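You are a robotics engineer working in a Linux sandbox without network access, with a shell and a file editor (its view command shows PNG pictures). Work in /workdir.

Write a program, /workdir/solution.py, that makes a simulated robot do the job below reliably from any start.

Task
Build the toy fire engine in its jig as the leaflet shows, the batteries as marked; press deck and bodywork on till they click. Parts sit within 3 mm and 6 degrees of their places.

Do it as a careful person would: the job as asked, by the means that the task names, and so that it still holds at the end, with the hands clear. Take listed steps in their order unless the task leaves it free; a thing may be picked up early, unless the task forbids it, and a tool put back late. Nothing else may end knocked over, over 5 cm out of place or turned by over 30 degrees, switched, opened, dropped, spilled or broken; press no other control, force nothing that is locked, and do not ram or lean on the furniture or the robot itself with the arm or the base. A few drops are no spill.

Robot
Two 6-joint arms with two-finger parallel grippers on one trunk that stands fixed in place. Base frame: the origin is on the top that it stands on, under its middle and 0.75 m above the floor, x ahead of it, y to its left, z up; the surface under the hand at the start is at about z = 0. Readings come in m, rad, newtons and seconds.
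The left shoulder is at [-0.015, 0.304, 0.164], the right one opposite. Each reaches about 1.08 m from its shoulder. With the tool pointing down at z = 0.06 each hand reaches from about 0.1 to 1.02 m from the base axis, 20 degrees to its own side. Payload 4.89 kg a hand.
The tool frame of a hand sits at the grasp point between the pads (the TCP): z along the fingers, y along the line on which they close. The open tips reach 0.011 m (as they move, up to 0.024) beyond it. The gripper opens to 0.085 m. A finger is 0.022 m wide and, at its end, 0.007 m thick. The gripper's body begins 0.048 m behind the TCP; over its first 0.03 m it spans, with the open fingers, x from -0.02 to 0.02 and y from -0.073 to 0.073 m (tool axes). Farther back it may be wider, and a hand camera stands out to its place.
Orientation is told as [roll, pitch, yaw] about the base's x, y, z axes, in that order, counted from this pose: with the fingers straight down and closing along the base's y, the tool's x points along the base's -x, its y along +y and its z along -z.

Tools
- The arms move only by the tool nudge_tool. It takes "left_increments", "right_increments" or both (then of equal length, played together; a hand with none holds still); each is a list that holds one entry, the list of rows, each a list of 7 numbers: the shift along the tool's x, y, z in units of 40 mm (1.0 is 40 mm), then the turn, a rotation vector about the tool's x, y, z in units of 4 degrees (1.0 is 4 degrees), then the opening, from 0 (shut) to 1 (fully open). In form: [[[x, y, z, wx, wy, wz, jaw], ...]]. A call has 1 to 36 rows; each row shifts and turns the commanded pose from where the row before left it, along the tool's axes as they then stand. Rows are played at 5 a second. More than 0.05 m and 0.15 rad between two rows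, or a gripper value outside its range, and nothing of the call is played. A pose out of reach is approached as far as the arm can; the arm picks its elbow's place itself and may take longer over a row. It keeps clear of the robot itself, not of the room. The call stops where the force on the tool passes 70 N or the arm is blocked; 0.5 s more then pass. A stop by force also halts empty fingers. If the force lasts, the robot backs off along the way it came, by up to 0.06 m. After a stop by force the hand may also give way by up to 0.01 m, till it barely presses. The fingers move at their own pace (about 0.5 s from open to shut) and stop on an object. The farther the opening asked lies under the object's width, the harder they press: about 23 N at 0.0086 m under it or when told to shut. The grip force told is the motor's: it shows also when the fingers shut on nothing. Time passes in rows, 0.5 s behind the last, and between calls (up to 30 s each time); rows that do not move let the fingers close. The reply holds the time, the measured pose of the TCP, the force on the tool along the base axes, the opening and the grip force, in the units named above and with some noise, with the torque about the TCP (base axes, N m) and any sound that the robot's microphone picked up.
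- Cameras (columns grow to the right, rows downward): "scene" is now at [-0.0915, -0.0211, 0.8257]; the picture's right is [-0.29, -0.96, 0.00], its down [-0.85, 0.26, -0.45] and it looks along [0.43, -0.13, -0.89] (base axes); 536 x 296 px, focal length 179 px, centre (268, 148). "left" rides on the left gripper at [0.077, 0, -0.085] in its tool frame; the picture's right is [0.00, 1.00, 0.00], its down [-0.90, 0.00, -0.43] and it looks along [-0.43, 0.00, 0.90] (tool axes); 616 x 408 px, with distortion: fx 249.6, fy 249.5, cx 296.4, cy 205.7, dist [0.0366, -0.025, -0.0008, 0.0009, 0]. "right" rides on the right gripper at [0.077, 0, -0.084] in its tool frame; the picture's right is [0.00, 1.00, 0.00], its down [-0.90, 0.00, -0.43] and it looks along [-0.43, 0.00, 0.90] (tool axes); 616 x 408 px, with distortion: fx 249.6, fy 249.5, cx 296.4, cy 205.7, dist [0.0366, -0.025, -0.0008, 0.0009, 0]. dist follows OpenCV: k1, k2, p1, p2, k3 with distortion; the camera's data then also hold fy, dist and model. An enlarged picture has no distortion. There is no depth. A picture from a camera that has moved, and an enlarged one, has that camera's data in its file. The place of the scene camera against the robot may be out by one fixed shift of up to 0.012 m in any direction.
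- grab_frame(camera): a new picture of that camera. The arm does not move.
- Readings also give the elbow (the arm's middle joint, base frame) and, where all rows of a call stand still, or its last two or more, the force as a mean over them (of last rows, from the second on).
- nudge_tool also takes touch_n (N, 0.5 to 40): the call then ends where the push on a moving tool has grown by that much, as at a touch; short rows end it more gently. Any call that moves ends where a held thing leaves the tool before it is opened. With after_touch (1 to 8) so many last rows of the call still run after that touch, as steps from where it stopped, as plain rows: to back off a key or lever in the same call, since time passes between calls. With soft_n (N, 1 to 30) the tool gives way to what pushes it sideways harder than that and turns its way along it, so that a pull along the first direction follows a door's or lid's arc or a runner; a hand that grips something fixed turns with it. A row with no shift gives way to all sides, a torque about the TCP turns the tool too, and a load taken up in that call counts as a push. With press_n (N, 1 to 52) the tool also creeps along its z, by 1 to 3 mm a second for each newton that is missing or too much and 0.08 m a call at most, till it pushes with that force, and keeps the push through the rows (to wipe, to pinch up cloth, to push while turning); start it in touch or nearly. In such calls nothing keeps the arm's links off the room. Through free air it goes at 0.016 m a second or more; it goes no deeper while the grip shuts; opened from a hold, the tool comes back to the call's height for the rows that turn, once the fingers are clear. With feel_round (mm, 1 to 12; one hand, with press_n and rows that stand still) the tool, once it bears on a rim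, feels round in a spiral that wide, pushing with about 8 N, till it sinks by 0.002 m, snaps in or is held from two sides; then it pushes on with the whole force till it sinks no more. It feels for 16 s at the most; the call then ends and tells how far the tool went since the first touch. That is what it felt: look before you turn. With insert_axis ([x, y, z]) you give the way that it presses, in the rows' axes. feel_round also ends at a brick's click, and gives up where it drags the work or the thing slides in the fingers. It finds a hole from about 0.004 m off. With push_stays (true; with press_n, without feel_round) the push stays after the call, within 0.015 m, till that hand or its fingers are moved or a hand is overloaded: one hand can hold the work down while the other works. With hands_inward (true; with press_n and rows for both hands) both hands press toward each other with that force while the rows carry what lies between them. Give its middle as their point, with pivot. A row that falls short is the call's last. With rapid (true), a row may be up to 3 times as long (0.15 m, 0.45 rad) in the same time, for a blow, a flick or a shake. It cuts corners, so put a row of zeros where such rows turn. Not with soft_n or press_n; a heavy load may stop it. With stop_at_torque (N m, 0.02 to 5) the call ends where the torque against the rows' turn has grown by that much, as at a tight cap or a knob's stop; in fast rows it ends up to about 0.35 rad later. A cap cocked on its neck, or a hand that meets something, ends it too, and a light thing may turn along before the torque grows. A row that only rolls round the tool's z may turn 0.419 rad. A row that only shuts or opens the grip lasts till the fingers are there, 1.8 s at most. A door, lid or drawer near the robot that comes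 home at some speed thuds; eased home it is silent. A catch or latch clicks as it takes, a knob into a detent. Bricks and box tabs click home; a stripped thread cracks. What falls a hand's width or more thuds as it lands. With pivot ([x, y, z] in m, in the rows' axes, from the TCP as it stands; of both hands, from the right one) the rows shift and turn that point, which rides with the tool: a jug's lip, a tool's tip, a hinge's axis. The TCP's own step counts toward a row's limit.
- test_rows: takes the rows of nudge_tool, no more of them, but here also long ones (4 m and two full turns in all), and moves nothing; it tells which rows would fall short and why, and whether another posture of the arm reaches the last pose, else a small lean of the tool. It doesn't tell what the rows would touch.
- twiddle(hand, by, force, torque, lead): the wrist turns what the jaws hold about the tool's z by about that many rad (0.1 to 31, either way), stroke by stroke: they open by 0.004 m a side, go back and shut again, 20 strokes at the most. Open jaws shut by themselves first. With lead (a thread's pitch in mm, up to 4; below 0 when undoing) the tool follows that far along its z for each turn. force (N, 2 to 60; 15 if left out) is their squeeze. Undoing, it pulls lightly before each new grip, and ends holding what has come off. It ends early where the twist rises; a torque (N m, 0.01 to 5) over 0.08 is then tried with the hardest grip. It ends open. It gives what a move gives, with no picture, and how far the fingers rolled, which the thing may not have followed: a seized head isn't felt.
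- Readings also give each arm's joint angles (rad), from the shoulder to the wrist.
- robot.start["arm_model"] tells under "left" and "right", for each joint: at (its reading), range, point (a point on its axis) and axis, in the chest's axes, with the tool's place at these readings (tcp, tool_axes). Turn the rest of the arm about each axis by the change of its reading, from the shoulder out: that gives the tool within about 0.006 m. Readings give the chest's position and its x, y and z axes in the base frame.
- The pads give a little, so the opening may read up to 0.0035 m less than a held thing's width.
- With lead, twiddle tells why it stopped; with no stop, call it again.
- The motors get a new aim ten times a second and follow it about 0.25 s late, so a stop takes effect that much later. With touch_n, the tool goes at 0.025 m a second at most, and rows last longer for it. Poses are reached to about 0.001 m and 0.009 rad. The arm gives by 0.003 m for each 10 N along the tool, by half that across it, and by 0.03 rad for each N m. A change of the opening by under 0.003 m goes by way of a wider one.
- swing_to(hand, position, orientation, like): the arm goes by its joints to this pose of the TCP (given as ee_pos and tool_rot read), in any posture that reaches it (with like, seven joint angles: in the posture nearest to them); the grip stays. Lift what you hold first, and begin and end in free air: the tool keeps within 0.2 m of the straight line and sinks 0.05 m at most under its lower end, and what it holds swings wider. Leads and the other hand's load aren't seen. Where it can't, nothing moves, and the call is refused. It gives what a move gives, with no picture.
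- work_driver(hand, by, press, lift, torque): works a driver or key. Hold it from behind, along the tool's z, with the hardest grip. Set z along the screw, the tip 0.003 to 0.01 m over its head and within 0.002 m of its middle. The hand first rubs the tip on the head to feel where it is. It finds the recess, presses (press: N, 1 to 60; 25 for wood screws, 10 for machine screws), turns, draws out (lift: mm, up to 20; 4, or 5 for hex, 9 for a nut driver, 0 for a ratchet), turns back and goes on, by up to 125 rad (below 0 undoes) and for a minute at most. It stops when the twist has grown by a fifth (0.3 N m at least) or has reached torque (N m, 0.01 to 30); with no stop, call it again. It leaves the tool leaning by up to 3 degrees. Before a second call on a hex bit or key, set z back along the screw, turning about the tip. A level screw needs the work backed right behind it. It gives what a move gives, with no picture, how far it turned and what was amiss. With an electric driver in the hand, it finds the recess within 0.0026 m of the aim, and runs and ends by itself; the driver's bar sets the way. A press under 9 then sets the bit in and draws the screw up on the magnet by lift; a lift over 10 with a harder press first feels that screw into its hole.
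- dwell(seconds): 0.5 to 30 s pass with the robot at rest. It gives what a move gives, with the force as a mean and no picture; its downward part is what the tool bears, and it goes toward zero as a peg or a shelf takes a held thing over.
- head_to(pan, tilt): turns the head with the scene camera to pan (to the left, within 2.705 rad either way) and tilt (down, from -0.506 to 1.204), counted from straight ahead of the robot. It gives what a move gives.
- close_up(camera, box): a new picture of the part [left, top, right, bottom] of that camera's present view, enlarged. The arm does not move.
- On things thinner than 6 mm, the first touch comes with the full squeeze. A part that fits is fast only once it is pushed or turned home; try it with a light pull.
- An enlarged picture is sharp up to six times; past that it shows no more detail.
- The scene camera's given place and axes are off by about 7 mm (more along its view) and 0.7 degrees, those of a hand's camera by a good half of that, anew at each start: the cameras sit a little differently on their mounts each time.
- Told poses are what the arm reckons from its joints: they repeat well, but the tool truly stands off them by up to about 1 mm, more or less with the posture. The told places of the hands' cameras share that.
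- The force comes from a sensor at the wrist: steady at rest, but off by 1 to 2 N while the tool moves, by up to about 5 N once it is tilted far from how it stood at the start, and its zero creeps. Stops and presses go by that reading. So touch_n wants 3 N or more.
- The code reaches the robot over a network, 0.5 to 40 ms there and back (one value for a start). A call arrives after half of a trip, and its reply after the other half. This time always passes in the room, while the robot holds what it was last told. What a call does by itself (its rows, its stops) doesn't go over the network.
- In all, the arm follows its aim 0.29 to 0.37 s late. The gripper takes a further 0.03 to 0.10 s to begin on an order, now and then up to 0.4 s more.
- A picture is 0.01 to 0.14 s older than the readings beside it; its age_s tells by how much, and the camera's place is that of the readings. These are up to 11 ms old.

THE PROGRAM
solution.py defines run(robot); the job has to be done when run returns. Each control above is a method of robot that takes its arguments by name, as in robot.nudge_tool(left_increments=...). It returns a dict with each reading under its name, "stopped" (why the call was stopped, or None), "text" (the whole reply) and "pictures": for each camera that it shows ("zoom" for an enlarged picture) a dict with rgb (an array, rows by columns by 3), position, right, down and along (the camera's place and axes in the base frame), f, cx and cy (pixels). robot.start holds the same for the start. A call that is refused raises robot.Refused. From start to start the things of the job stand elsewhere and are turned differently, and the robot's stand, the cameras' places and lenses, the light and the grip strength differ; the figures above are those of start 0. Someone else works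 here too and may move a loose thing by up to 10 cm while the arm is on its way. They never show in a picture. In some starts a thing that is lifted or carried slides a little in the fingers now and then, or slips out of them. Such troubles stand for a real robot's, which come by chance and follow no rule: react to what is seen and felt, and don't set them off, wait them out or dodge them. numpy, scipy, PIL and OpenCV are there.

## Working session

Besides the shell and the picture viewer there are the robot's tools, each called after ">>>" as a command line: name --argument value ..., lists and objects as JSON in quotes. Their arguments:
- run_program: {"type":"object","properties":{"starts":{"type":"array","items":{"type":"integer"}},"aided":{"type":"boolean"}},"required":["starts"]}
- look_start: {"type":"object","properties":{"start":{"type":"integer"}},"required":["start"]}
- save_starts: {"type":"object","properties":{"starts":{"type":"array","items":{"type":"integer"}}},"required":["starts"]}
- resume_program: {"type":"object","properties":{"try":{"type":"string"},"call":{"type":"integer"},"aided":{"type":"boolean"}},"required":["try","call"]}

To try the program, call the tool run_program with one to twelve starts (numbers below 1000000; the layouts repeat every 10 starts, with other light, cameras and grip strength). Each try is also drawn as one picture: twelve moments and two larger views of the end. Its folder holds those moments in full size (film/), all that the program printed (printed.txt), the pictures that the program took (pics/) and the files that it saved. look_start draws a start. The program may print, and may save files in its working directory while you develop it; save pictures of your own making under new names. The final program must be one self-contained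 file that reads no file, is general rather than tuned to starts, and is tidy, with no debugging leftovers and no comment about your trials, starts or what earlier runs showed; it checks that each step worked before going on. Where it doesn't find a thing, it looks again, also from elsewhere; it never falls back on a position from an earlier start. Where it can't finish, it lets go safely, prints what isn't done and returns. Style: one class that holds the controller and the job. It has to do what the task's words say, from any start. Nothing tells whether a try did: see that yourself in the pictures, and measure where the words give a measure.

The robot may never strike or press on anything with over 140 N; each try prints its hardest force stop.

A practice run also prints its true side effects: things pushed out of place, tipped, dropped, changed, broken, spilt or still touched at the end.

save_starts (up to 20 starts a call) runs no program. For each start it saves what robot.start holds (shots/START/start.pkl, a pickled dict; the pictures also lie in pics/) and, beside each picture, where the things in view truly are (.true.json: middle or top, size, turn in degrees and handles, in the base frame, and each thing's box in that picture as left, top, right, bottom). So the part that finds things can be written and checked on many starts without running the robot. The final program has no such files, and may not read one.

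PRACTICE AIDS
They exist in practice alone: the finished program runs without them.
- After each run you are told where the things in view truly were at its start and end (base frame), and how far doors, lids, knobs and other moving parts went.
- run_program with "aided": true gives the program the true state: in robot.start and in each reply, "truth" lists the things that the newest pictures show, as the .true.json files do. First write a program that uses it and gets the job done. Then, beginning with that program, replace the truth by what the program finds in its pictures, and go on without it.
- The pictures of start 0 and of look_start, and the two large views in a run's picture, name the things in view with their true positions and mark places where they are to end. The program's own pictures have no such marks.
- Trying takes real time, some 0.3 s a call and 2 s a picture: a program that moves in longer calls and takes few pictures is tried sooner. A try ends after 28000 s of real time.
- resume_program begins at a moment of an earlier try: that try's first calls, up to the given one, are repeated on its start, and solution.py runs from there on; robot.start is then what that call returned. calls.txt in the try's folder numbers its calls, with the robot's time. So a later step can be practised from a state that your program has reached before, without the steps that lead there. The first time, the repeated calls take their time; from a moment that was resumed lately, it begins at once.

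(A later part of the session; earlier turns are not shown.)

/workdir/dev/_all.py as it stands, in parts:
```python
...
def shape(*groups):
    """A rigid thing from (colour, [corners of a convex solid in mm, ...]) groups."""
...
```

View /workdir/runs/036_start200/film.png

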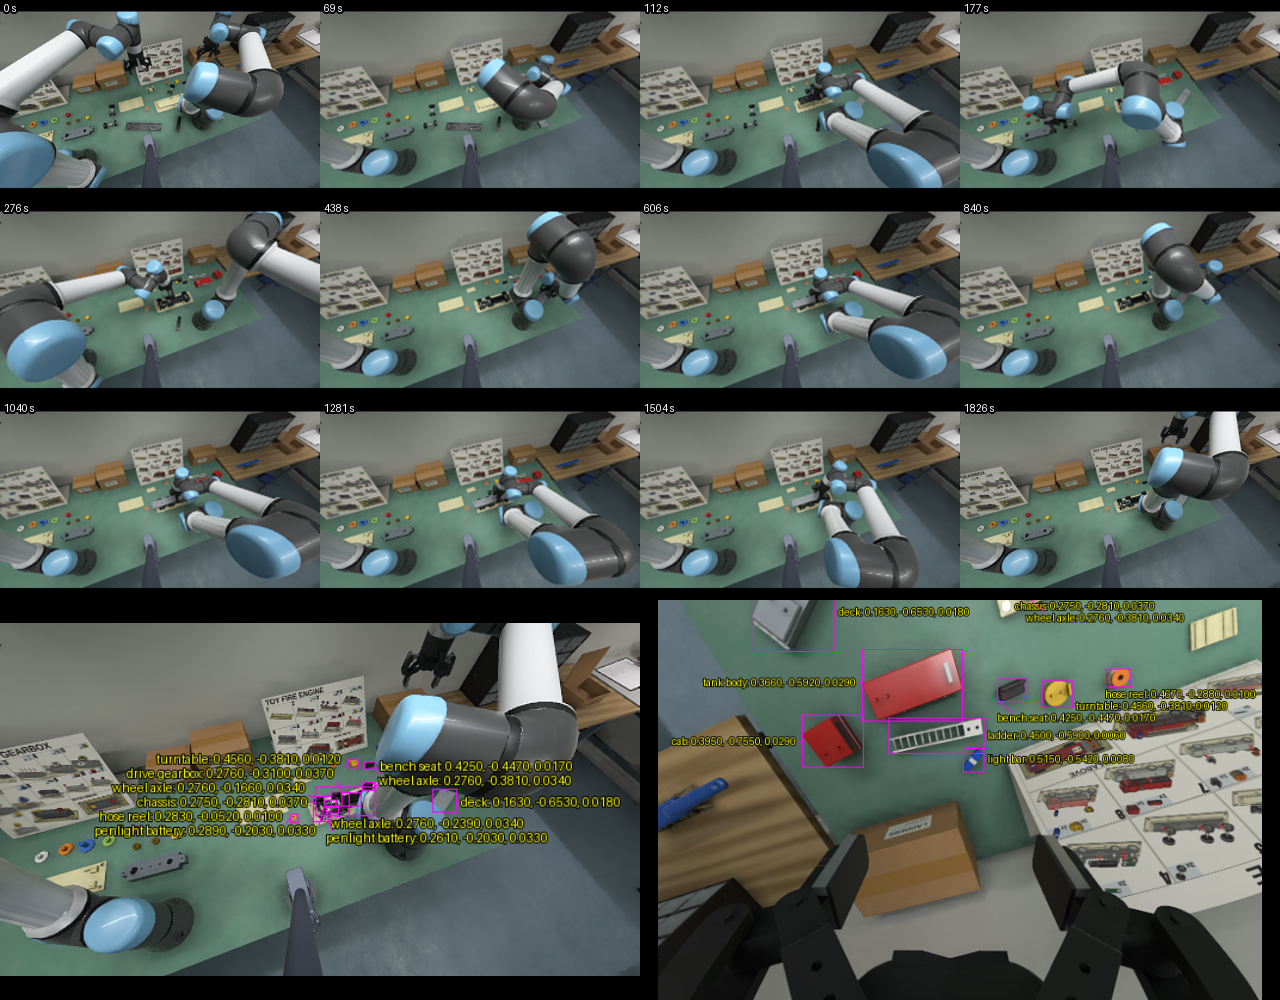

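```bash
cd /workdir && ls runs/036_start200/pics | grep -v json | tr '\n' ' ' | cut -c1-2500; echo; cat dev/harness.py
```

```text
000_left.png 000_right.png 000_scene.png 005_right.png 010_zoom.png 013_zoom.png 017_zoom.png 020_zoom.png 024_zoom.png 027_right.png 031_right.png 034_right.png 037_right.png 041_right.png 046_zoom.png 063_zoom.png 073_zoom.png 082_zoom.png 085_zoom.png 089_zoom.png 099_zoom.png 108_zoom.png 111_zoom.png 114_zoom.png 123_zoom.png 132_zoom.png 135_zoom.png 139_zoom.png 148_zoom.png 156_zoom.png 160_zoom.png 163_zoom.png 166_zoom.png 175_zoom.png 184_zoom.png 187_zoom.png 190_zoom.png 199_zoom.png 208_zoom.png 211_zoom.png 217_zoom.png 220_zoom.png 223_zoom.png 227_zoom.png 230_zoom.png 233_zoom.png 242_zoom.png 253_zoom.png 257_zoom.png 261_zoom.png 269_zoom.png 278_zoom.png 287_zoom.png 295_zoom.png 304_zoom.png 312_zoom.png 328_zoom.png 338_zoom.png 346_zoom.png 355_zoom.png 363_zoom.png 372_zoom.png 380_zoom.png 396_zoom.png 406_zoom.png 414_zoom.png 423_zoom.png 431_zoom.png 440_zoom.png 448_zoom.png 464_zoom.png 472_zoom.png 481_zoom.png 489_zoom.png 497_zoom.png 506_zoom.png 514_zoom.png 529_zoom.png 537_zoom.png 545_zoom.png 554_zoom.png 563_zoom.png 571_zoom.png 579_zoom.png 587_zoom.png 596_zoom.png 604_zoom.png 612_zoom.png 627_zoom.png 636_zoom.png 644_zoom.png 653_zoom.png 661_zoom.png 669_zoom.png 677_zoom.png 693_zoom.png 702_zoom.png 710_zoom.png 719_zoom.png 727_zoom.png 735_zoom.png 743_zoom.png 759_zoom.png 767_zoom.png 775_zoom.png 784_zoom.png 792_zoom.png 800_zoom.png 808_zoom.png 823_zoom.png 832_zoom.png 840_zoom.png 848_zoom.png 857_zoom.png 865_zoom.png 873_zoom.png 881_zoom.png 896_zoom.png 911_zoom.png 926_zoom.png 948_zoom.png 959_zoom.png 

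# practice harness: logs calls, draws fits, keeps states for resume_program
import sys,pickle,time,os,traceback,glob as _glob
LOG=open('log.txt','w')
def log(*a): print(*a,file=LOG,flush=True)
def say(*a): log(*a); print(*a)
def r1(v,n=1): return np.round(np.asarray(v,float),n).tolist()
def ptxt(m): return f"({m[0,3]/MM:.1f},{m[1,3]/MM:.1f},{m[2,3]/MM:.1f} y{np.degrees(yaw_of(m)):.1f})"
NAME={id(v):k for k,v in SHAPES.items()}
CUR=Record(n=0,b=None,depth=0,truth=None,ref=None,drop=False,close=[]); RNG=np.random.default_rng()
def overlay(view,body,place,others,col):
    if not hasattr(view,'no'): return
    if getattr(view,'im',None) is None: view.im=(255*(view.rgb/255.)**.7).astype(np.uint8)
    e=visible_edges(view,body,place,others,4)
    for a in np.round(project(view,moved(place,e.points))).astype(int): view.im[a[1],a[0]]=col
    cv2.imwrite(f'fit_{view.no:03d}.png',view.im[...,::-1])
_fit,_recognise=fit,recognise
def fit(views,body,place,spread,others=(),pivot=np.eye(4),*a,**k):
    new,q=_fit(views,body,place,spread,others,pivot,*a,**k)
    if not CUR.depth:
        ref=CUR.ref if CUR.ref is not None and id(body) in NAME else place
        d=inv(ref@pivot)@new@pivot
        log('   fit',*[getattr(v,'no','-') for v in views],NAME.get(id(body),'engine'),'d',r1(d[:3,3]/MM),r1(np.degrees(turn_of(d))),'q %.2f'%q)
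        for v in views: overlay(v,body,new,others,(255,0,255) if id(body) in NAME else (0,255,255))
    return new,q
TN={'chassis':'chassis','wheel axle':'axle','drive gearbox':'gearbox','penlight battery':'battery','bench seat':'seat','hose reel':'reel','deck':'deck','cab':'cab','light bar':'lightbar','tank body':'tank','turntable':'turntable','ladder':'ladder'}
def truth(label,kind,place,axes=None):
    S=SHAPES[kind]; c=moved(place,(S.low+S.high)/2); T=[t for t in CUR.truth or [] if TN.get(t['name'])==kind]
    if T:
        t=min(T,key=lambda t:norm(t['centre']-c)); R=(place if axes is None else axes)[:3,:3]
        log('   TRUE',label,kind,r1((t['centre']-c)@R/MM),'yaw',r1((t['yaw']-np.degrees(yaw_of(place))+90)%180-90),'tilt',t['tilt'])
def recognise(view,kind,place,others=(),*a,**k):
    CUR.depth+=1; new,q=_recognise(view,kind,place,others,*a,**k); CUR.depth-=1
    if CUR.b.verbose: log('   rec',getattr(view,'no','-'),kind,ptxt(place),'->',ptxt(new),'q %.2f'%q); overlay(view,SHAPES[kind],new,others,(255,0,255))
    return new,q
DROPPED=set()
class Dev(FireEngineBuilder):
    verbose=True; last_stop=None
    def __init__(s,robot): super().__init__(robot); CUR.b=s; s.t0=time.time()
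    def call(s,name,**k):
        CUR.n+=1; r=super().call(name,**k); CUR.truth=r.get('truth') or CUR.truth; s.last_stop=r.get('stopped') or s.last_stop
        hand='left' if 'left_increments' in k else 'right' if 'right_increments' in k else k.get('camera') or k.get('hand') or s.active or 'right'
        extra=' | '.join(l for l in r['text'].split('\n') if l and not l.startswith(('t:','left_','right_','chest','head pan','left joints','right joints','The pictures','pictures','stops so far')))
        if 'leant' in extra or 'its limit' in extra or 'pop' in extra: print(CUR.n,extra[:90])
        if name=='test_rows':
            if 'in reach' not in extra: log(CUR.n,name,extra[:300])
        elif name in('close_up','grab_frame'):
            log(CUR.n,name,hand); pickle.dump(dict(pic=list(r['pictures'].values())[0],mount=s.mount.get(hand),tool=s.tool(hand) if hand in SIDE else None,width=s.width(hand) if hand in SIDE else 0,hand=hand,truth=r.get('truth'),jig=s.jig,built=s.built,loose=s.loose,step=s.step.name,now={a:b for a,b in s.now.items() if a!='pictures'}),open(f'pic_{CUR.n:03d}.pkl','wb'))
        else:
            rows=k.get(hand+'_increments',[[]])[0]; opt={a:(r1(b,2) if a=='insert_axis' else b) for a,b in k.items() if 'increments' not in a}
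            log(CUR.n,'t%.1f'%r['t'],name[:5],hand[0],len(rows),opt or '',ptxt(s.tool(hand)),'F',r1(r[hand+'_force']),'w%.1f'%s.width(hand),'g%.0f'%r[hand+'_grasp_force'],extra[:260].replace('the force on the tool changed by as much as was asked; the commanded pose now lies on the row\'s line, as far along as the tool got','TOUCH'))
        return r
    def close_up(s,*a,**k): v=super().close_up(*a,**k); v.no=CUR.n; return v
    def frame(s,*a,**k): v=super().frame(*a,**k); v.no=CUR.n; return v
    def identify(s,views,kind,*a,**k):
        s.verbose=False; f=super().identify(views,kind,*a,**k); s.verbose=True
        log('  identify',kind,[ptxt(p) for p in f]); return f
    def calibrate(s,hand):
        new=hand not in s.mount; ok=super().calibrate(hand)
        if new: log('  calibrate',hand,ok,*((r1(s.mount[hand][:3,3]/MM),r1(np.degrees(turn_of(s.mount[hand])),2),ptxt(s.jig)) if ok else ()))
        return ok
    def set_in(s,plan):
        n=CUR.n; ok=super().set_in(plan); d=s.tool(s.active)[:3,3]-(s.seat_of(s.step)@plan.hold)[:3,3]; log('  SET',s.step.name,ok,r1(d/MM),'calls',CUR.n-n)
        if CUR.n-n>6: say('set_in',s.step.name,ok,n,CUR.n-n)
        return ok
    def relay(s,part):
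        t=time.time(); f=fallen_over(part); r=super().relay(part)
        if f or not r: say('relay',part.kind,'fallen' if f else '',r,CUR.n)
        return r
    def pick(s,plan):
        log(f"  PICK {plan.part.kind} {plan.hand} cost {plan.cost:.1f} lean {np.degrees(np.arccos(min(1,-take_of(plan)[2,2]))):.0f} room {plan.room/MM:.1f} at {ptxt(plan.part.pose)} goal {ptxt(plan.goal)} tilt {np.degrees(norm(turn_of(plan.lie))):.0f} w {plan.width}")
        nb=len(plan.part.barred); ok=super().pick(plan)
        if not ok and len(plan.part.barred)>nb: say('pick failed',plan.part.kind,CUR.n)
        return ok
    def carry(s,plan):
        key=(s.step.name,len(s.built)); CUR.drop=RNG.random()<DROP and key not in DROPPED; mine=CUR.drop
        if mine: DROPPED.add(key)
        s.last_stop=None; ok=super().carry(plan); CUR.drop=False
        if not ok and not mine: say('carry failed',plan.part.kind,CUR.n,str(s.last_stop)[-60:-20])
        return ok
    def line_up(s,plan):
        CUR.ref=held=s.tool(plan.hand)@inv(plan.hold); old=plan.hold; r=super().line_up(plan); CUR.ref=None
        d=old@inv(plan.hold)
        if norm(d-np.eye(4))>5e-4: say('slid',s.step.name,CUR.n,r1(d[:3,3]/MM),r1(np.degrees(turn_of(d))))
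        truth('held',plan.part.kind,held,flat(yaw=yaw_of(plan.hold@np.eye(4))+yaw_of(held))); return r
    def look_at(s,hand,part):
        r=super().look_at(hand,part); truth('loose',part.kind,part.pose); return r
    def read_marks(s):
        r=super().read_marks(); log('  marks',r,s.plus_forward); return r
    def put_back(s,plan): say('put back',plan.part.kind,CUR.n); super().put_back(plan)
    def press(s,step,*a): n=s.not_fast(); r=super().press(step,*a); say('pressed',step.name,r,n,'->',s.not_fast(),CUR.n); return r
    def check(s,part):
        r=super().check(part); truth('seated',s.step.kind,s.seat_of(s.step) if r is None else s.jig@r)
        if r is None: say('check failed',s.step.name,CUR.n)
        return r
    def search_for(s,kind,views,hints=()):
        n=CUR.n; known=s.things(); T=[t for t in CUR.truth or [] if TN.get(t['name'])==kind]; CUR.close=[]
        CUR.depth+=1; ok=super().search_for(kind,views,hints); CUR.depth-=1
        p=s.loose[-1].pose if ok else None; T=[t for t in CUR.truth or [] if TN.get(t['name'])==kind] or T
        pickle.dump(dict(kind=kind,views=[v.no for v in views],close=[v.no for v in CUR.close],known=[(NAME[id(b)],m) for b,m in known],fixed=s.fixed,truth=T,found=p,hints=hints),open(f'search_{n:03d}.pkl','wb'))
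        if ok:
            c=middle_of(SHAPES[kind],p); t=min(T,key=lambda t:norm(t['centre']-c)) if T else None
            say('found',kind,n,ptxt(p),'up',r1(p[2,:3],2),*(('err',r1((t['centre']-c)/MM,0),'yaw',t['yaw'],'tilt',t['tilt']) if t else ()))
            for v in CUR.close: overlay(v,SHAPES[kind],p,s.things(s.loose[-1]),(255,0,255))
        else: say('NOT found',kind,n,[(t['centre'],t['tilt']) for t in T])
        return ok
    def look_round(s,*a): v=super().look_round(*a); CUR.close=CUR.close+v if CUR.depth else v; return v
    def survey(s): say('survey',CUR.n) if s.loose or len(s.built)>1 else 0; super().survey()
    def play(s,hand,path,still=0,**k):
        if CUR.drop:
            CUR.drop=False; n=int(RNG.integers(2,min(len(path),12)+1)); tilt=pose(turn=RNG.normal(size=3)*(.04,.08,.04)*(n<len(path)-3))
            head=path[:n-1]+[path[n-1]@tilt]; head=line(s.aim[hand],head[0],.05,.14)+[q for a,c in zip(head,head[1:]) for q in line(a,c,.05,.14)]
            tail=[q@tilt for q in (path[n:n+2]+[path[min(n+1,len(path)-1)]]*3)[:3]]; rows=s.rows(hand,head+tail)
            for r in rows[-4:]: r[6]=min(1,(s.width(hand)+8)/JAW)
            for i in range(0,len(rows),36): s.call('nudge_tool',**{hand+'_increments':[rows[i:i+36]]})
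            s.aim[hand]=s.tool(hand); say(f'DROP {s.step.name} {n}/{len(path)} call {CUR.n}'); return 'dropped'
        return super().play(hand,path,still,**k)
    def keep(s):
        d={k:v for k,v in vars(s).items() if k not in('robot','now')}
        pickle.dump(d,open(f'state_{CUR.n:03d}.pkl','wb'))
    def put_on(s,step):
        if step.name in s.built: return True
        log(f'== {step.name} (call {CUR.n}, t {s.now["t"]:.0f}, wall {time.time()-s.t0:.0f})'); s.keep()
        if STOP_AT==step.name: return False
        return super().put_on(step)
    def prepare(s):
        log(f'== prepare (call {CUR.n}, t {s.now["t"]:.0f}, wall {time.time()-s.t0:.0f})'); s.keep(); super().prepare()
def run(robot):
    b=Dev(robot)
    try:
        if RESUME:
            vars(b).update(pickle.load(open(RESUME,'rb'))); b.t0=time.time(); CUR.n=int(RESUME[-7:-4]); b.step=[s for s in STEPS if s.name==b.step.name][0]
            exec(AFTER,dict(globals(),b=b))
        else: b.build()
    except Exception: log(traceback.format_exc()); print(traceback.format_exc()[-700:])
    say('calls',CUR.n,'t',b.now['t'],'wall %.0f'%(time.time()-b.t0))
```

```bash
cd /workdir && cat src/b_parts.py src/c_vision.py
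```

```text
# ---------------------------------------------------------------- the kit (mm; x is the front, z = 0 the underside)

MAT, CREAM, STEEL, WHITE = (105, 150, 122), (240, 232, 175), (150, 150, 150), (222, 222, 216)
GREY, DARK, CLOTH, BLACK, HOSE = (150, 152, 158), (85, 83, 84), (60, 56, 56), (38, 38, 38), (190, 185, 165)
GLOSS = (38, 38, 39)    # a black that turns white where it mirrors a lamp
RED, ORANGE, YELLOW, GREEN, BLUE = (195, 38, 38), (225, 115, 45), (230, 195, 45), (28, 125, 82), (35, 70, 200)

AXLES_X, BAY_X, BAY_Y, MARK_X, FLOOR = (-114, -42, 100), -77.5, 14, 15, 4


def chassis_solids():
    solids = [block(-123, 130, -25.1, 25.1, 0, FLOOR), block(-130, -123, -6, 25.1, 0, FLOOR),
              block(-130, -123, -25.1, -18, 0, FLOOR), peg(-122, 14, FLOOR, 29.7, 3), peg(119, 0, FLOOR, 29.7, 3),
              block(-31.7, -28.7, -10, 10, FLOOR, 10, (.3, 1, .3, .3), 1.5),
              block(86.7, 89.7, -10, 10, FLOOR, 10, (1, .3, .3, .3), 1.5)]
    one_side = [block(-130, 130, 25.1, 28, 0, 8.8),
                *[block(x0, x1, y, y + 3, FLOOR, 10, (.3, .3, 1, .3), 1.5)
                  for x0, x1, y in ((-28, -5, 13.7), (32, 48, 13.7), (53, 86, 10.7))],
                block(BAY_X - 25, BAY_X + 25, BAY_Y + 7.6, BAY_Y + 10.5, FLOOR, 8.8, (.3, .3, 1, .3), 1.5),
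                block(BAY_X - 25, BAY_X + 25, BAY_Y - 10.6, BAY_Y - 7.7, FLOOR, 8.8, (.3, .3, .3, 1), 1.5),
                block(BAY_X + 25.7, BAY_X + 28.7, BAY_Y - 8, BAY_Y + 8, FLOOR, 15.9, (1, .3, .3, .3), 1.5),
                block(BAY_X - 28.7, BAY_X - 25.7, BAY_Y - 8, BAY_Y + 8, FLOOR, 15.9, (.3, 1, .3, .3), 1.5)]
    for x in AXLES_X:
        one_side += [block(x - 7, x + 7, 19, 24.4, FLOOR, 10.4),
                     block(x - 7, x - 2.3, 19, 24.4, FLOOR, 21.2, (.5, 2.2, 1.3, 1.3), 2.2),
                     block(x + 2.3, x + 7, 19, 24.4, FLOOR, 21.2, (2.2, .5, 1.3, 1.3), 2.2)]
    return solids + [half for solid in one_side for half in mirrored(solid, y=True)]


def spot(x, y, z, radius):
    """The mouth of a hole in a level face."""
    return lathe(x, y, [(radius, z), (radius, z + .1)])


SHAPES = dict(
    jig=shape(
        (CREAM, [block(-158, 158, -52, 52, 0, 7.3), block(-130.7, 130.7, -24.2, 24.2, 7, 22, 1),
                 block(-130.7, -123.7, -17.2, -6.9, 21, 29, (0, 1.5, 1.5, 1.5), 3),
                 *mirrored(block(130.9, 139, -20, 20, 7, 29, (3, 1, 1.5, 1.5), 3), x=True),
                 *mirrored(block(-18, -6, 28.7, 36.8, 7, 29.3, (1.5, 1.5, 3, 0), 3), y=True),
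                 *mirrored(block(62, 74, 28.7, 36.8, 7, 29.3, (1.5, 1.5, 3, 0), 3), y=True)]),
        (STEEL, mirrored(lathe(148.3, 41, [(5.7, 7), (5.7, 8.5)]), True, True))),
    chassis=shape(
        (DARK, chassis_solids()),
        (WHITE, [bar for x in (BAY_X - MARK_X, BAY_X + MARK_X)
                 for bar in mirrored(block(x - 4.7, x + 4.7, BAY_Y - 1.1, BAY_Y + 1.1, FLOOR, FLOOR + .1), y=True)])),
    axle=shape(
        (BLACK, mirrored(lathe(0, 21.7, [(19.7, 29), (21.7, 31), (21.7, 41), (19.7, 43)], 'y', 32), y=True)),
        (WHITE, [lathe(0, 21.7, [(5.6, -10.2), (5.6, 10.2)], 'y')]),
        (STEEL, [lathe(0, 21.7, [(1.5, -29), (1.5, 29)], 'y', 18),
                 *mirrored(lathe(0, 21.7, [(13.4, 43), (13.4, 43.3)], 'y'), y=True)])),
    battery=shape(
        (GREEN, [lathe(0, 7, [(7, -24.7), (7, 9.9)], 'x')]),
        (WHITE, [lathe(0, 7, [(7, 9.9), (7, 23.7)], 'x')]),
        (STEEL, [lathe(0, 7, [(5.6, -24.9), (5.6, -24.7)], 'x'), lathe(0, 7, [(2.7, 23.7), (2.7, 25)], 'x')])),
    gearbox=shape((GLOSS, [block(-57, 21, -12.8, 12.8, 0, 21.4, 1), block(21, 57, -9.8, 9.8, 0, 21.4, 1)])),
    deck=shape(
        (GREY, [block(-130, 130, -28, 28, 0, 21), block(71.6, 127.2, -25.1, 25.1, 21, 27.3, 1.5),
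                peg(-52, 0, 21, 28.5, 3), peg(48.4, 0, 21, 28.5, 3),
                *mirrored(peg(-110.5, 14.5, 21, 35, 2.5), y=True), *mirrored(peg(88.8, 11, 27.3, 32.7, 2.5), y=True)]),
        (WHITE, [block(130, 136, -28, 28, 2, 12, 1)]),
        (BLACK, [spot(-122, 14, 21, 3.2)])),
    reel=shape(
        (ORANGE, [lathe(0, 0, [(13, 0), (13, 2)], sides=32), lathe(0, 0, [(13, 17.6), (13, 19.6)], sides=32)]),
        (HOSE, [lathe(0, 0, [(12.3, 2), (12.3, 17.6)], sides=32)]),
        (BLACK, [spot(0, 0, 19.6, 3.2), spot(0, 0, -.1, 3.2)])),
    seat=shape((CLOTH, [rounded(-11, 11, -20, 20, 0, 9.4, 1), rounded(-11, 11, -20, 20, 9.4, 15, 2),
                        rounded(-11, -4, -20, 20, 13, 33, 2)])),
    tank=shape(
        (RED, [block(-71, 71, -28, 28, 0, 44, 1), peg(-59, 0, 44, 51, 2.5), peg(-41, 0, 44, 51, 2.5)]),
        (WHITE, [block(54, 60, -13, 13, 44, 58)])),
    cab=shape((RED, [block(-31, 31, -28, 28, 0, 52, 1.5), *mirrored(peg(13, 13, 52, 58.5, 2.5), y=True)])),
    turntable=shape((YELLOW, [lathe(0, 0, [(19, 0), (19, 13), (18, 14)], sides=32), peg(-6, 0, 14, 20.8, 2.75),
                              peg(9, 0, 14, 20.8, 2.75), rounded(-18, -14.5, -9, 9, 12, 24.2, 1)]),
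                    (BLACK, mirrored(spot(9, 0, -.1, 3), x=True))),
    lightbar=shape(
        (BLUE, [rounded(-7, 7, -22, 22, 0, 8.2, 1), rounded(-7, 7, -22, 22, 8.2, 15, 2.5)]),
        (WHITE, [block(-7.2, 7.2, -4, 4, 8.2, 15.3)])),
    ladder=shape(
        (WHITE, [block(-82, -51, -13, 13, 0, 12), *mirrored(block(-51, 82, 9.9, 13, 0, 12), y=True),
                 *[block(x - 1.5, x + 1.5, -9.9, 9.9, 0, 3.5) for x in range(-40, 78, 13)]]),
        (DARK, [spot(-74, 0, 12, 3), spot(-59, 0, 12, 3)])))


# ---------------------------------------------------------------- the leaflet

def step(name, on, x, y, z, entry, click=False):
    """A part's place on the one that carries it; entry is how far above that place it first meets a guide."""
    return Record(name=name, kind=name.split()[-1], on=on, seat=flat(x * MM, y * MM, z * MM), entry=entry * MM,
                  click=click)


STEPS = [step('chassis', 'jig', 0, 0, 22, 7.3),
         *[step(name + ' axle', 'chassis', x, 0, -9.8, 10.8) for name, x in zip(('rear', 'middle', 'front'), AXLES_X)],
         step('left battery', 'chassis', BAY_X, BAY_Y, FLOOR, 11.9),
         step('right battery', 'chassis', BAY_X, -BAY_Y, FLOOR, 11.9),
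         step('gearbox', 'chassis', 29, 0, FLOOR, 6),
         step('deck', 'chassis', 0, 0, 9, 21, click=True),
         step('left reel', 'deck', -110.5, 14.5, 21, 14), step('right reel', 'deck', -110.5, -14.5, 21, 14),
         step('seat', 'deck', 88.8, 0, 27.3, 5.4),
         step('tank', 'deck', -7, 0, 21, 7.5, click=True), step('cab', 'deck', 99, 0, 21, 39.3, click=True),
         step('turntable', 'tank', -50, 0, 44, 7, click=True), step('lightbar', 'cab', 13, 0, 52, 6.5, click=True),
         step('ladder', 'turntable', 68, 0, 14, 7, click=True)]

# Where each kind of part is pressed, to click it home or to feel how it sits, and the opening that takes the
# fingers past what it carries (mm).
TOPS = dict(chassis=[(-12, 0, FLOOR, 0), (68, 0, FLOOR, 0)], axle=[(0, 36, 43.4, 0), (0, -36, 43.4, 0)],
            battery=[(-10, 0, 14, 0), (10, 0, 14, 0)], gearbox=[(-40, 0, 21.4, 0), (40, 0, 21.4, 0)],
            deck=[(0, 0, 21, 0)], reel=[(0, 0, 19.6, 0)], seat=[(-7.5, 0, 33, 0)],
            tank=[(0, 0, 44, 38)], cab=[(-10, 0, 52, 38)], turntable=[(1, 0, 14, 31)], lightbar=[(0, 0, 15.3, 0)],
            ladder=[(-66, 0, 12, 0)])
REELS_TOP = (-110.5, 0, 40.6, 22)       # where the deck is pressed once it is covered

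# (turn that leaves a part as it is, cost of gripping it so)
ALIKE = dict(
    axle=[(flat(yaw=flip) @ flat(z=.0217) @ pose(turn=(0, spin, 0)) @ flat(z=-.0217), 6 * spin ** 2 + abs(spin))
          for flip in (0, PI) for spin in np.radians([0, 15, -15, 30, -30])],
    reel=[(flat(yaw=k * PI / 6), 0) for k in range(12)], lightbar=[(flat(), 0), (flat(yaw=PI), 0)])

# The ways up in which a part may come to lie: upright, on its back, on its sides and on its ends.
WAYS_UP = [pose(turn=PI / 2 * np.array(quarters))
           for quarters in ((0, 0, 0), (2, 0, 0), (1, 0, 0), (-1, 0, 0), (0, 1, 0), (0, -1, 0))]


def tidied(kind, place):
    """The pose with a rolling part's top turned up, and with a part that lies flat on the mat set exactly so."""
    body = SHAPES[kind]
    middle = pose(middle_of(body, flat()))
    if kind in ('axle', 'battery'):
        axis = np.eye(3)[int(kind == 'axle')]
        up = place[2, :3]
        place = place @ middle @ pose(turn=axis * np.arctan2(np.cross((0, 0, 1), up) @ axis, up[2])) @ inv(middle)
    if kind == 'reel' and place[2, 2] < 0:
        place = place @ middle @ WAYS_UP[1] @ inv(middle)
    up = max(WAYS_UP, key=lambda way: way[2, :3] @ place[2, :3])[2, :3]
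    level = place @ middle @ pose(turn=np.cross(up, place[2, :3])) @ inv(middle)
    level = shifted(level, (0, 0, -moved(level, body.corners)[:, 2].min()))
    return level if misplaced(body, place, level) < 2.5 * MM else place


def misplaced(body, a, b):
    """How far the corners of a thing at one pose lie from those at another, at the most."""
    return norm(moved(a, body.corners) - moved(b, body.corners), axis=1).max()


# ---------------------------------------------------------------- fitting shapes to pictures

def tone(rgb):
    """Brightness and two hues on a log scale, so that steps do not depend on exposure or colour cast."""
    mix = np.array([[.33, 1.4, 0], [.34, -1.4, -.7], [.33, 0, .7]], np.float32)
    return np.log(np.asarray(rgb, np.float32) + 16) @ mix


def as_view(picture, mount=np.eye(4), hidden_by=()):
    """A picture without distortion and its camera's pose; mount corrects the pose that the robot tells."""
    rgb, f = np.asarray(picture['rgb']), picture['f']
    centre = np.array([picture['cx'], picture['cy']]) - .5
    if picture.get('dist') is not None:
        lens, pinhole = (np.array([[f, 0, centre[0]], [0, fy, centre[1]], [0, 0, 1]])
                         for fy in (picture.get('fy', f), f))
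        maps = cv2.initUndistortRectifyMap(lens, np.array(picture['dist']), None, pinhole, rgb.shape[1::-1],
                                           cv2.CV_32FC1)
        rgb = cv2.remap(rgb, *maps, cv2.INTER_LINEAR, borderMode=cv2.BORDER_REPLICATE)
    u, _, v = np.linalg.svd(np.array([picture['right'], picture['down'], picture['along']]).T)
    told = pose(picture['position'])
    told[:3, :3] = u @ v
    return Record(rgb=rgb, tone=cv2.GaussianBlur(tone(rgb), (0, 0), .7), f=f, centre=centre, told=told,
                  size=np.array(rgb.shape[1::-1]), camera=told @ mount, hidden_by=list(hidden_by))


def coarser(view, place, pixel):
    """The view shrunk till a pixel spans so many mm at place; never enlarged."""
    scale = norm(place[:3, 3] - view.camera[:3, 3]) / view.f / (pixel * MM)
    if scale > .9:
        return view
    small = cv2.resize(view.rgb, None, fx=scale, fy=scale, interpolation=cv2.INTER_AREA)
    return Record(**dict(vars(view), rgb=small, tone=cv2.GaussianBlur(tone(small), (0, 0), .6), f=view.f * scale,
                         centre=(view.centre + .5) * scale - .5, size=np.array(small.shape[1::-1])))


def project(view, points):
    seen = moved(inv(view.camera), points)
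    return view.f * seen[..., :2] / np.maximum(seen[..., 2:], 1e-3) + view.centre


def in_frame(view, pixels, border=3):
    return ((pixels >= border) & (pixels <= view.size - 1 - border)).all(-1)


def cast(view, scene, pixels):
    """Depth and expected colour at these pixels, in a scene of (shape, pose) on the mat."""
    rays = np.column_stack([(pixels - view.centre) / view.f, np.ones(len(pixels))])
    depth = np.full(len(rays), np.inf)
    colour = np.tile(np.array(MAT, float), (len(rays), 1))
    for body, place in scene:
        local = inv(place) @ view.camera
        way = rays @ local[:3, :3].T
        for solid in body.solids:
            seen = (solid.corners - local[:3, 3]) @ local[:3, :3]
            seen = seen[:, :2] / np.maximum(seen[:, 2:], 1e-3)
            near = np.flatnonzero(((rays[:, :2] >= seen.min(0)) & (rays[:, :2] <= seen.max(0))).all(1))
            if not len(near):
                continue
            normals = solid.planes[:, :3]
            slope = way[near] @ normals.T + 1e-12
            t = -(normals @ local[:3, 3] + solid.planes[:, 3]) / slope
            entry = np.where(slope < 0, t, -1)
            face, entry = entry.argmax(1), entry.max(1)
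            hit = (entry > 0) & (entry < np.where(slope > 0, t, np.inf).min(1)) & (entry < depth[near])
            depth[near[hit]] = entry[hit]
            shade = .55 + .45 * np.clip(normals[face[hit]] @ place[2, :3], -.3, 1)
            colour[near[hit]] = np.outer(shade, solid.colour)
    return depth, colour


def visible_edges(view, body, place, others=(), spacing=4.):
    """Points on the edges that the camera should see, each with its direction and its expected colour step."""
    a, b = body.edges.transpose(1, 0, 2)
    facing = np.einsum('ekj,ej->ek', body.flanks, moved(inv(place), view.camera[:3, 3]) - a) > 0
    sharp = body.flanks.prod(1).sum(1) < .92
    a, b = body.edges[(facing[:, 0] != facing[:, 1]) | (sharp & facing.all(1))].transpose(1, 0, 2)
    span = project(view, moved(place, b)) - project(view, moved(place, a))
    length = norm(span, axis=1) + 1e-9
    count = np.clip(np.round(length / spacing), 1, 300).astype(int)
    of = np.repeat(np.arange(len(a)), count)
    along = (np.arange(len(of)) - (np.cumsum(count) - count)[of] + .5) / count[of]
    points = a[of] + (b - a)[of] * along[:, None]
    pixels = project(view, moved(place, points))
    depth = moved(inv(view.camera) @ place, points)[:, 2]
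    inside = (depth > .03) & in_frame(view, pixels)
    of, points, pixels, depth = of[inside], points[inside], pixels[inside], depth[inside]
    across = (span / length[:, None])[of] @ QUARTER
    nearest, colour = cast(view, [(body, place), *others],
                           np.concatenate([pixels + k * across for k in (-.8, 0, .8)]))
    nearest = np.minimum(nearest.reshape(3, -1)[1], cast(view, view.hidden_by, pixels)[0])
    colour = tone(colour).reshape(3, -1, 3)
    step = colour[2] - colour[0]
    contrast = norm(step, axis=1)
    weight = np.minimum(1, length / count / spacing)[of] * np.minimum(1, contrast / .5)
    keep = (nearest > depth - .3 * MM) & (contrast > .15)
    ways = np.array([(1, 1, 1), (-.8, .8, .8)])[:1 + (body.solids[0].colour == GLOSS), None]
    return Record(points=points[keep], across=across[keep], weight=weight[keep],
                  steps=ways * step[keep] / contrast[keep, None])


def edge_profiles(view, edges, place, reach):
    """How strongly the picture steps as expected, at each whole pixel from -reach to reach across the edges."""
    line = (project(view, moved(place, edges.points))[:, None]
            + np.arange(-reach - 1, reach + 2)[:, None] * edges.across[:, None])
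    total = sum(cv2.remap(view.tone, (line + k * edges.across[:, None] @ QUARTER).astype(np.float32), None,
                          cv2.INTER_LINEAR, borderMode=cv2.BORDER_REPLICATE) for k in (-1.5, 0, 1.5))
    return np.einsum('nkc,snc->snk', total[:, 2:] - total[:, :-2], edges.steps).max(0) / 3


def edge_offsets(view, edges, place, reach):
    """For each edge point, how far off (pixels) the matching step lies and how clear it is (0 to 1)."""
    g = edge_profiles(view, edges, place, reach + 1)
    offsets = np.arange(-reach, reach + 1)
    left, mid, right = g[:, :-2], g[:, 1:-1], g[:, 2:]
    clear = np.where((mid >= left) & (mid > right) & (mid > .04), mid / (np.abs(mid) + .15), 0)
    at = np.arange(len(g)), (clear * np.exp(-(offsets / reach) ** 2)).argmax(1)
    fraction = .5 * (left - right)[at] / np.minimum((left - 2 * mid + right)[at], -1e-6)
    return offsets[at[1]] + np.clip(fraction, -1, 1), clear[at]


def edge_slopes(view, edges, place, frame):
    """Pixels that each edge point moves across its edge, for a shift along or a turn about the frame's axes."""
    seen, frame = moved(inv(view.camera) @ place, edges.points), inv(view.camera) @ frame
    g = np.column_stack([edges.across, -(edges.across * seen[:, :2]).sum(1) / seen[:, 2]]) * view.f / seen[:, 2:]
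    return np.hstack([g @ frame[:3, :3], np.cross(seen - frame[:3, 3], g) @ frame[:3, :3]])


def search(view, body, place, spans, others=(), pivot=np.eye(4)):
    """The best pose on a grid round place; spans are its half sizes along and about the pivot's axes."""
    view = coarser(view, place, 1.)
    edges = visible_edges(view, body, place, others)
    if len(edges.weight) < 8:
        return place
    slopes = edge_slopes(view, edges, place, place @ pivot)
    travel = np.abs(slopes).max(0) * spans
    steps = np.array(list(itertools.product(*[span * np.linspace(-1, 1, 2 * min(int(pixels / 1.5), 10) + 1)
                                              if pixels >= 1.5 else [0.] for span, pixels in zip(spans, travel)])))
    reach = int(travel.sum()) + 2
    g = np.maximum(edge_profiles(view, edges, place, reach), 0)
    g = cv2.blur(g / (g + .15), (3, 1)) * edges.weight[:, None]
    score = sum(row[np.round(steps @ slope).astype(int) + reach] for row, slope in zip(g, slopes))
    return place @ pivot @ twist(steps[np.argmax(score)]) @ inv(pivot)


def robust_step(slopes, offsets, weight, reach, spread, so_far):
    """Least squares that ignores stray edges and keeps within the spread of where the fit began."""
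    step, stiff = np.zeros(len(spread)), np.diag(1 / (np.array(spread, float) + 1e-7) ** 2)
    for _ in range(5):
        w = weight / (1 + ((offsets - slopes @ step) / (.6 * reach)) ** 2) ** 2
        step = np.linalg.solve(slopes.T @ (slopes * w[:, None]) + 4 * stiff,
                               slopes.T @ (w * offsets) - 4 * stiff @ so_far)
    return step


def fit(views, body, place, spread, others=(), pivot=np.eye(4), pixels=(1., .5, .25)):
    """The pose refined from coarse to fine, and the share of its edges that the pictures bear out."""
    so_far, shares = np.zeros(6), []
    for pixel in pixels:
        levels = [coarser(view, place, pixel) for view in views]
        levels = [(level, visible_edges(level, body, place, others)) for level in levels]
        levels = [(level, edges) for level, edges in levels if len(edges.weight) >= 8]
        if not levels:
            return place, 0.
        for reach in (3, 2, 2):
            found = [(*edge_offsets(level, edges, place, reach), edge_slopes(level, edges, place, place @ pivot),
                      edges.weight) for level, edges in levels]
            offsets, clear, slopes, weight = map(np.concatenate, zip(*found))
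            step = robust_step(slopes, offsets, weight * clear, reach, spread, so_far)
            so_far += step
            place = place @ pivot @ twist(step) @ inv(pivot)
        shares.append(np.average(clear * np.exp(-(offsets - slopes @ step) ** 2 / 2), weights=weight))
    return place, float(np.mean(shares))


def share_in_sight(view, body, place):
    points = moved(place, body.outline)
    pixels = project(view, points)
    clear = cast(view, view.hidden_by, pixels)[0] > moved(inv(view.camera), points)[:, 2]
    return np.mean(in_frame(view, pixels) & clear)


def solve_mount(seen, jig, doubt):
    """The camera's error on its mount and the jig's pose, from (told camera pose, jig as that camera saw it)."""
    def misfit(x):
        errors = [inv(jig @ flat(*x[6:8], 0, x[8])) @ told @ twist(x[:6]) @ local for told, local in seen]
        return np.concatenate([*[np.append(e[:3, 3] / (.5 * MM), turn_of(e) / (.015, .002, .001)) for e in errors],
                               x[:3] / .005, x[3:6] / .004, x[6:] / doubt])

    x = least_squares(misfit, np.zeros(9), x_scale=.01).x
    return twist(x[:6]), jig @ flat(*x[6:8], 0, x[8])
```

```bash
cd /workdir && python - <<'E'
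import cv2,numpy as np
d='runs/036_start200/pics/'
ims=[cv2.imread(d+f'{n}_zoom.png') for n in (233,242,253,261,269,278)]
print([i.shape for i in ims])
ims=[cv2.resize(i,(int(i.shape[1]*min(620/i.shape[1],460/i.shape[0])),int(i.shape[0]*min(620/i.shape[1],460/i.shape[0])))) for i in ims]
M=np.zeros((920,1860,3),np.uint8)
for k,i in enumerate(ims): M[(k//3)*460:(k//3)*460+i.shape[0],(k%3)*620:(k%3)*620+i.shape[1]]=(255*(i/255.)**.7)
cv2.imwrite('/tmp/m.png',M)
E
```

```text
[(411, 616, 3), (411, 616, 3), (411, 616, 3), (411, 616, 3), (411, 616, 3), (411, 616, 3)]
```

View /tmp/m.png

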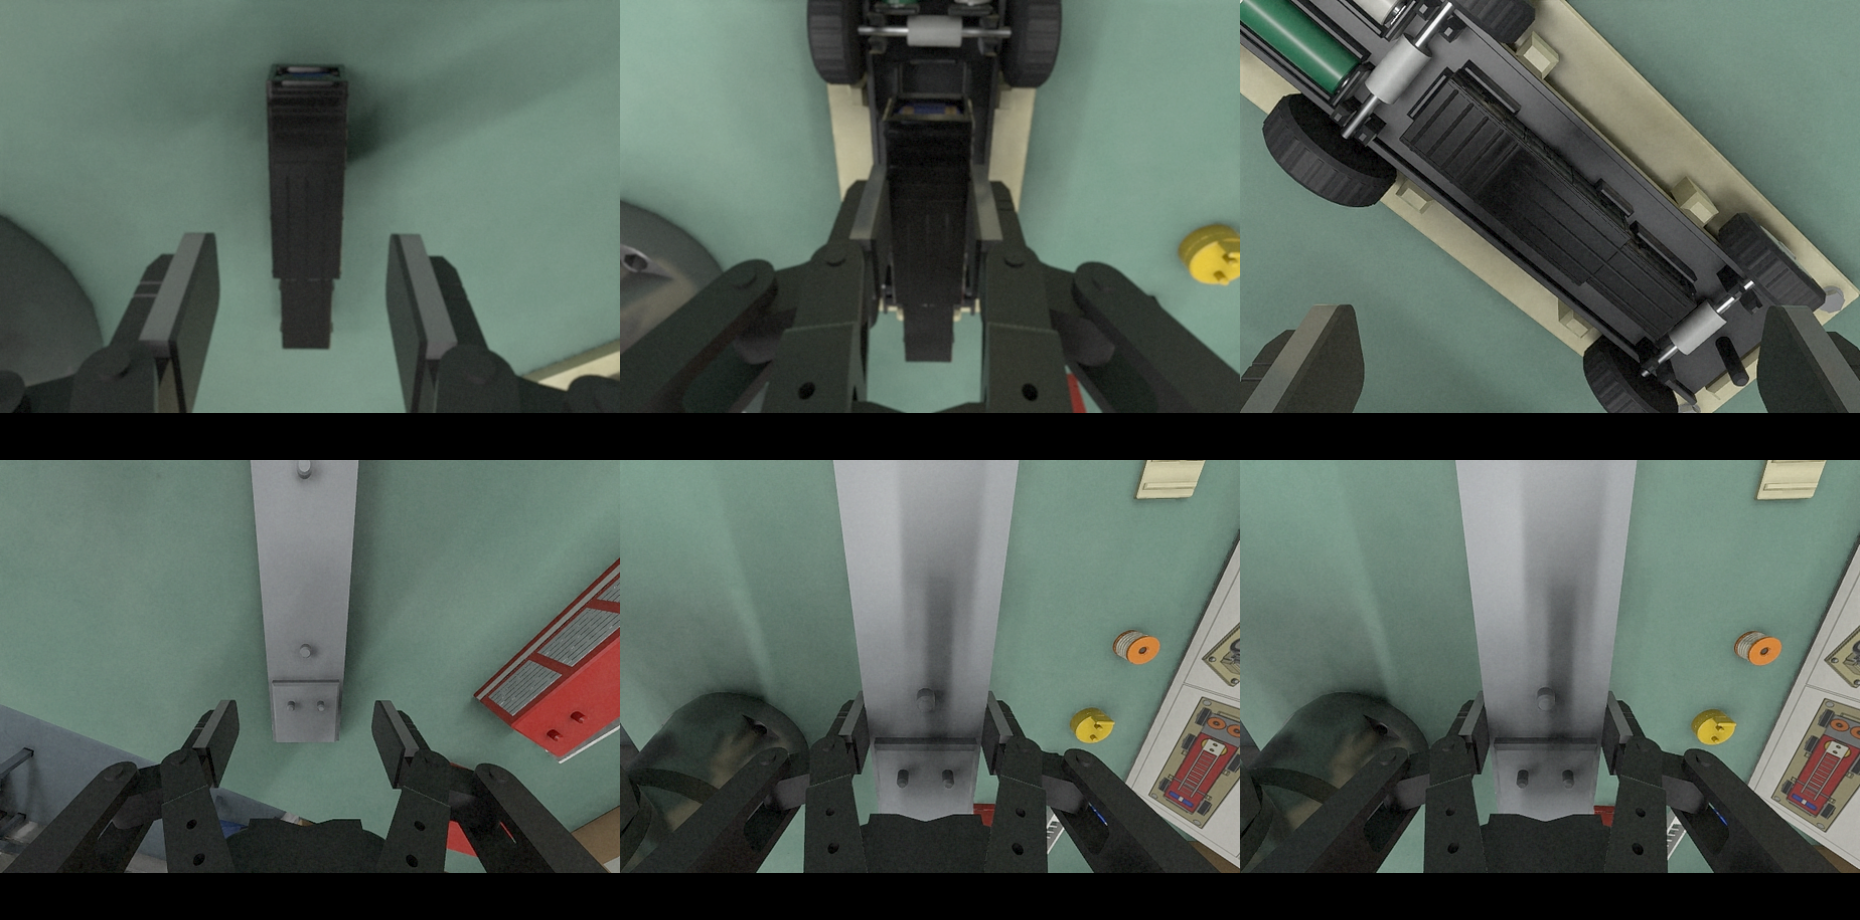

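```bash
cd /workdir && cat dev/mk.py; python dev/mk.py dev "stop=left reel"
```

```text
"""mk.py final | dev [resume=FILE] [stop=STEP] [after=CODE]"""
import sys,glob
src=''.join(open(f).read() for f in sorted(glob.glob('/workdir/src/*.py')))
if sys.argv[1]=='dev':
    o=dict(a.split('=',1) for a in sys.argv[2:]); r=o.get('resume')
    after=o.get('after','all(b.put_on(s) for s in STEPS)')
    if after.endswith('.py'): after=open(after).read()
    src+=f"\n\nRESUME={('/workdir/'+r) if r else None!r}\nSTOP_AT={o.get('stop')!r}\nDROP={o.get('drop',0)}\nAFTER={after!r}\n"+open('/workdir/dev/harness.py').read()
compile(src,'solution.py','exec'); open('/workdir/solution.py','w').write(src); print(len(src.splitlines()),'lines')
2076 lines
```

>>> run_program --starts '[200]' --aided true

```text
start 200: the program ran to its end; ended at 367 s after 250 calls; force stops 0; side effects: none; picture: runs/037_start200/film.png
truly, at the start (base frame, m): chassis middle [0.155, 0.008, 0.015], turned 69.0 degrees; wheel axle middle [0.243, 0.228, 0.022], turned -3.0 degrees; wheel axle middle [0.35, 0.201, 0.022], turned -94.0 degrees; wheel axle middle [0.387, -0.299, 0.022], turned 50.0 degrees; drive gearbox middle [0.09, -0.241, 0.011], turned -31.0 degrees; penlight battery middle [0.448, -0.112, 0.012], turned 1.0 degrees; penlight battery middle [0.449, -0.159, 0.012], turned 1.0 degrees; bench seat middle [0.425, -0.447, 0.017], turned 2.0 degrees; hose reel middle [0.467, -0.288, 0.01], turned -73.0 degrees; hose reel middle [0.283, -0.052, 0.01], turned 94.0 degrees; deck middle [0.154, -0.565, 0.018], turned -4.0 degrees; cab middle [0.395, -0.755, 0.029], turned 7.0 degrees; light bar middle [0.515, -0.542, 0.008], turned -149.0 degrees; tank body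 middle [0.366, -0.592, 0.029], turned 88.0 degrees; turntable middle [0.456, -0.381, 0.012], turned -90.0 degrees; ladder middle [0.45, -0.59, 0.006], turned -98.0 degrees
truly, at the end (base frame, m): chassis middle [0.275, -0.28, 0.037], turned -90.0 degrees; wheel axle middle [0.275, -0.38, 0.034], turned -90.0 degrees; wheel axle middle [0.275, -0.238, 0.034], turned -90.0 degrees; wheel axle middle [0.275, -0.166, 0.034], turned 90.0 degrees; penlight battery middle [0.288, -0.202, 0.033], turned -90.0 degrees; penlight battery middle [0.26, -0.203, 0.033], turned 90.0 degrees; bench seat middle [0.425, -0.447, 0.017], turned 2.0 degrees; hose reel middle [0.467, -0.288, 0.01], turned -73.0 degrees; hose reel middle [0.283, -0.052, 0.01], turned 94.0 degrees; deck middle [0.275, -0.283, 0.049], turned -90.0 degrees; cab middle [0.395, -0.755, 0.029], turned 7.0 degrees; light bar middle [0.515, -0.542, 0.008], turned -149.0 degrees; tank body middle [0.366, -0.592, 0.029], turned 88.0 degrees; turntable middle [0.456, -0.381, 0.012], turned -90.0 degrees; ladder middle [0.45, -0.59, 0.006], turned -98.0 degrees; carton of ladders middle [0.65, -0.72, 0.055], turned -92.0 degrees
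slid gearbox 211 [0.2, -0.0, -0.1] [0.0, 0.2, -0.0]
Not put on: left reel, right reel, seat, tank, cab, turntable, lightbar, ladder
calls 250 t 367.5 wall 384
```

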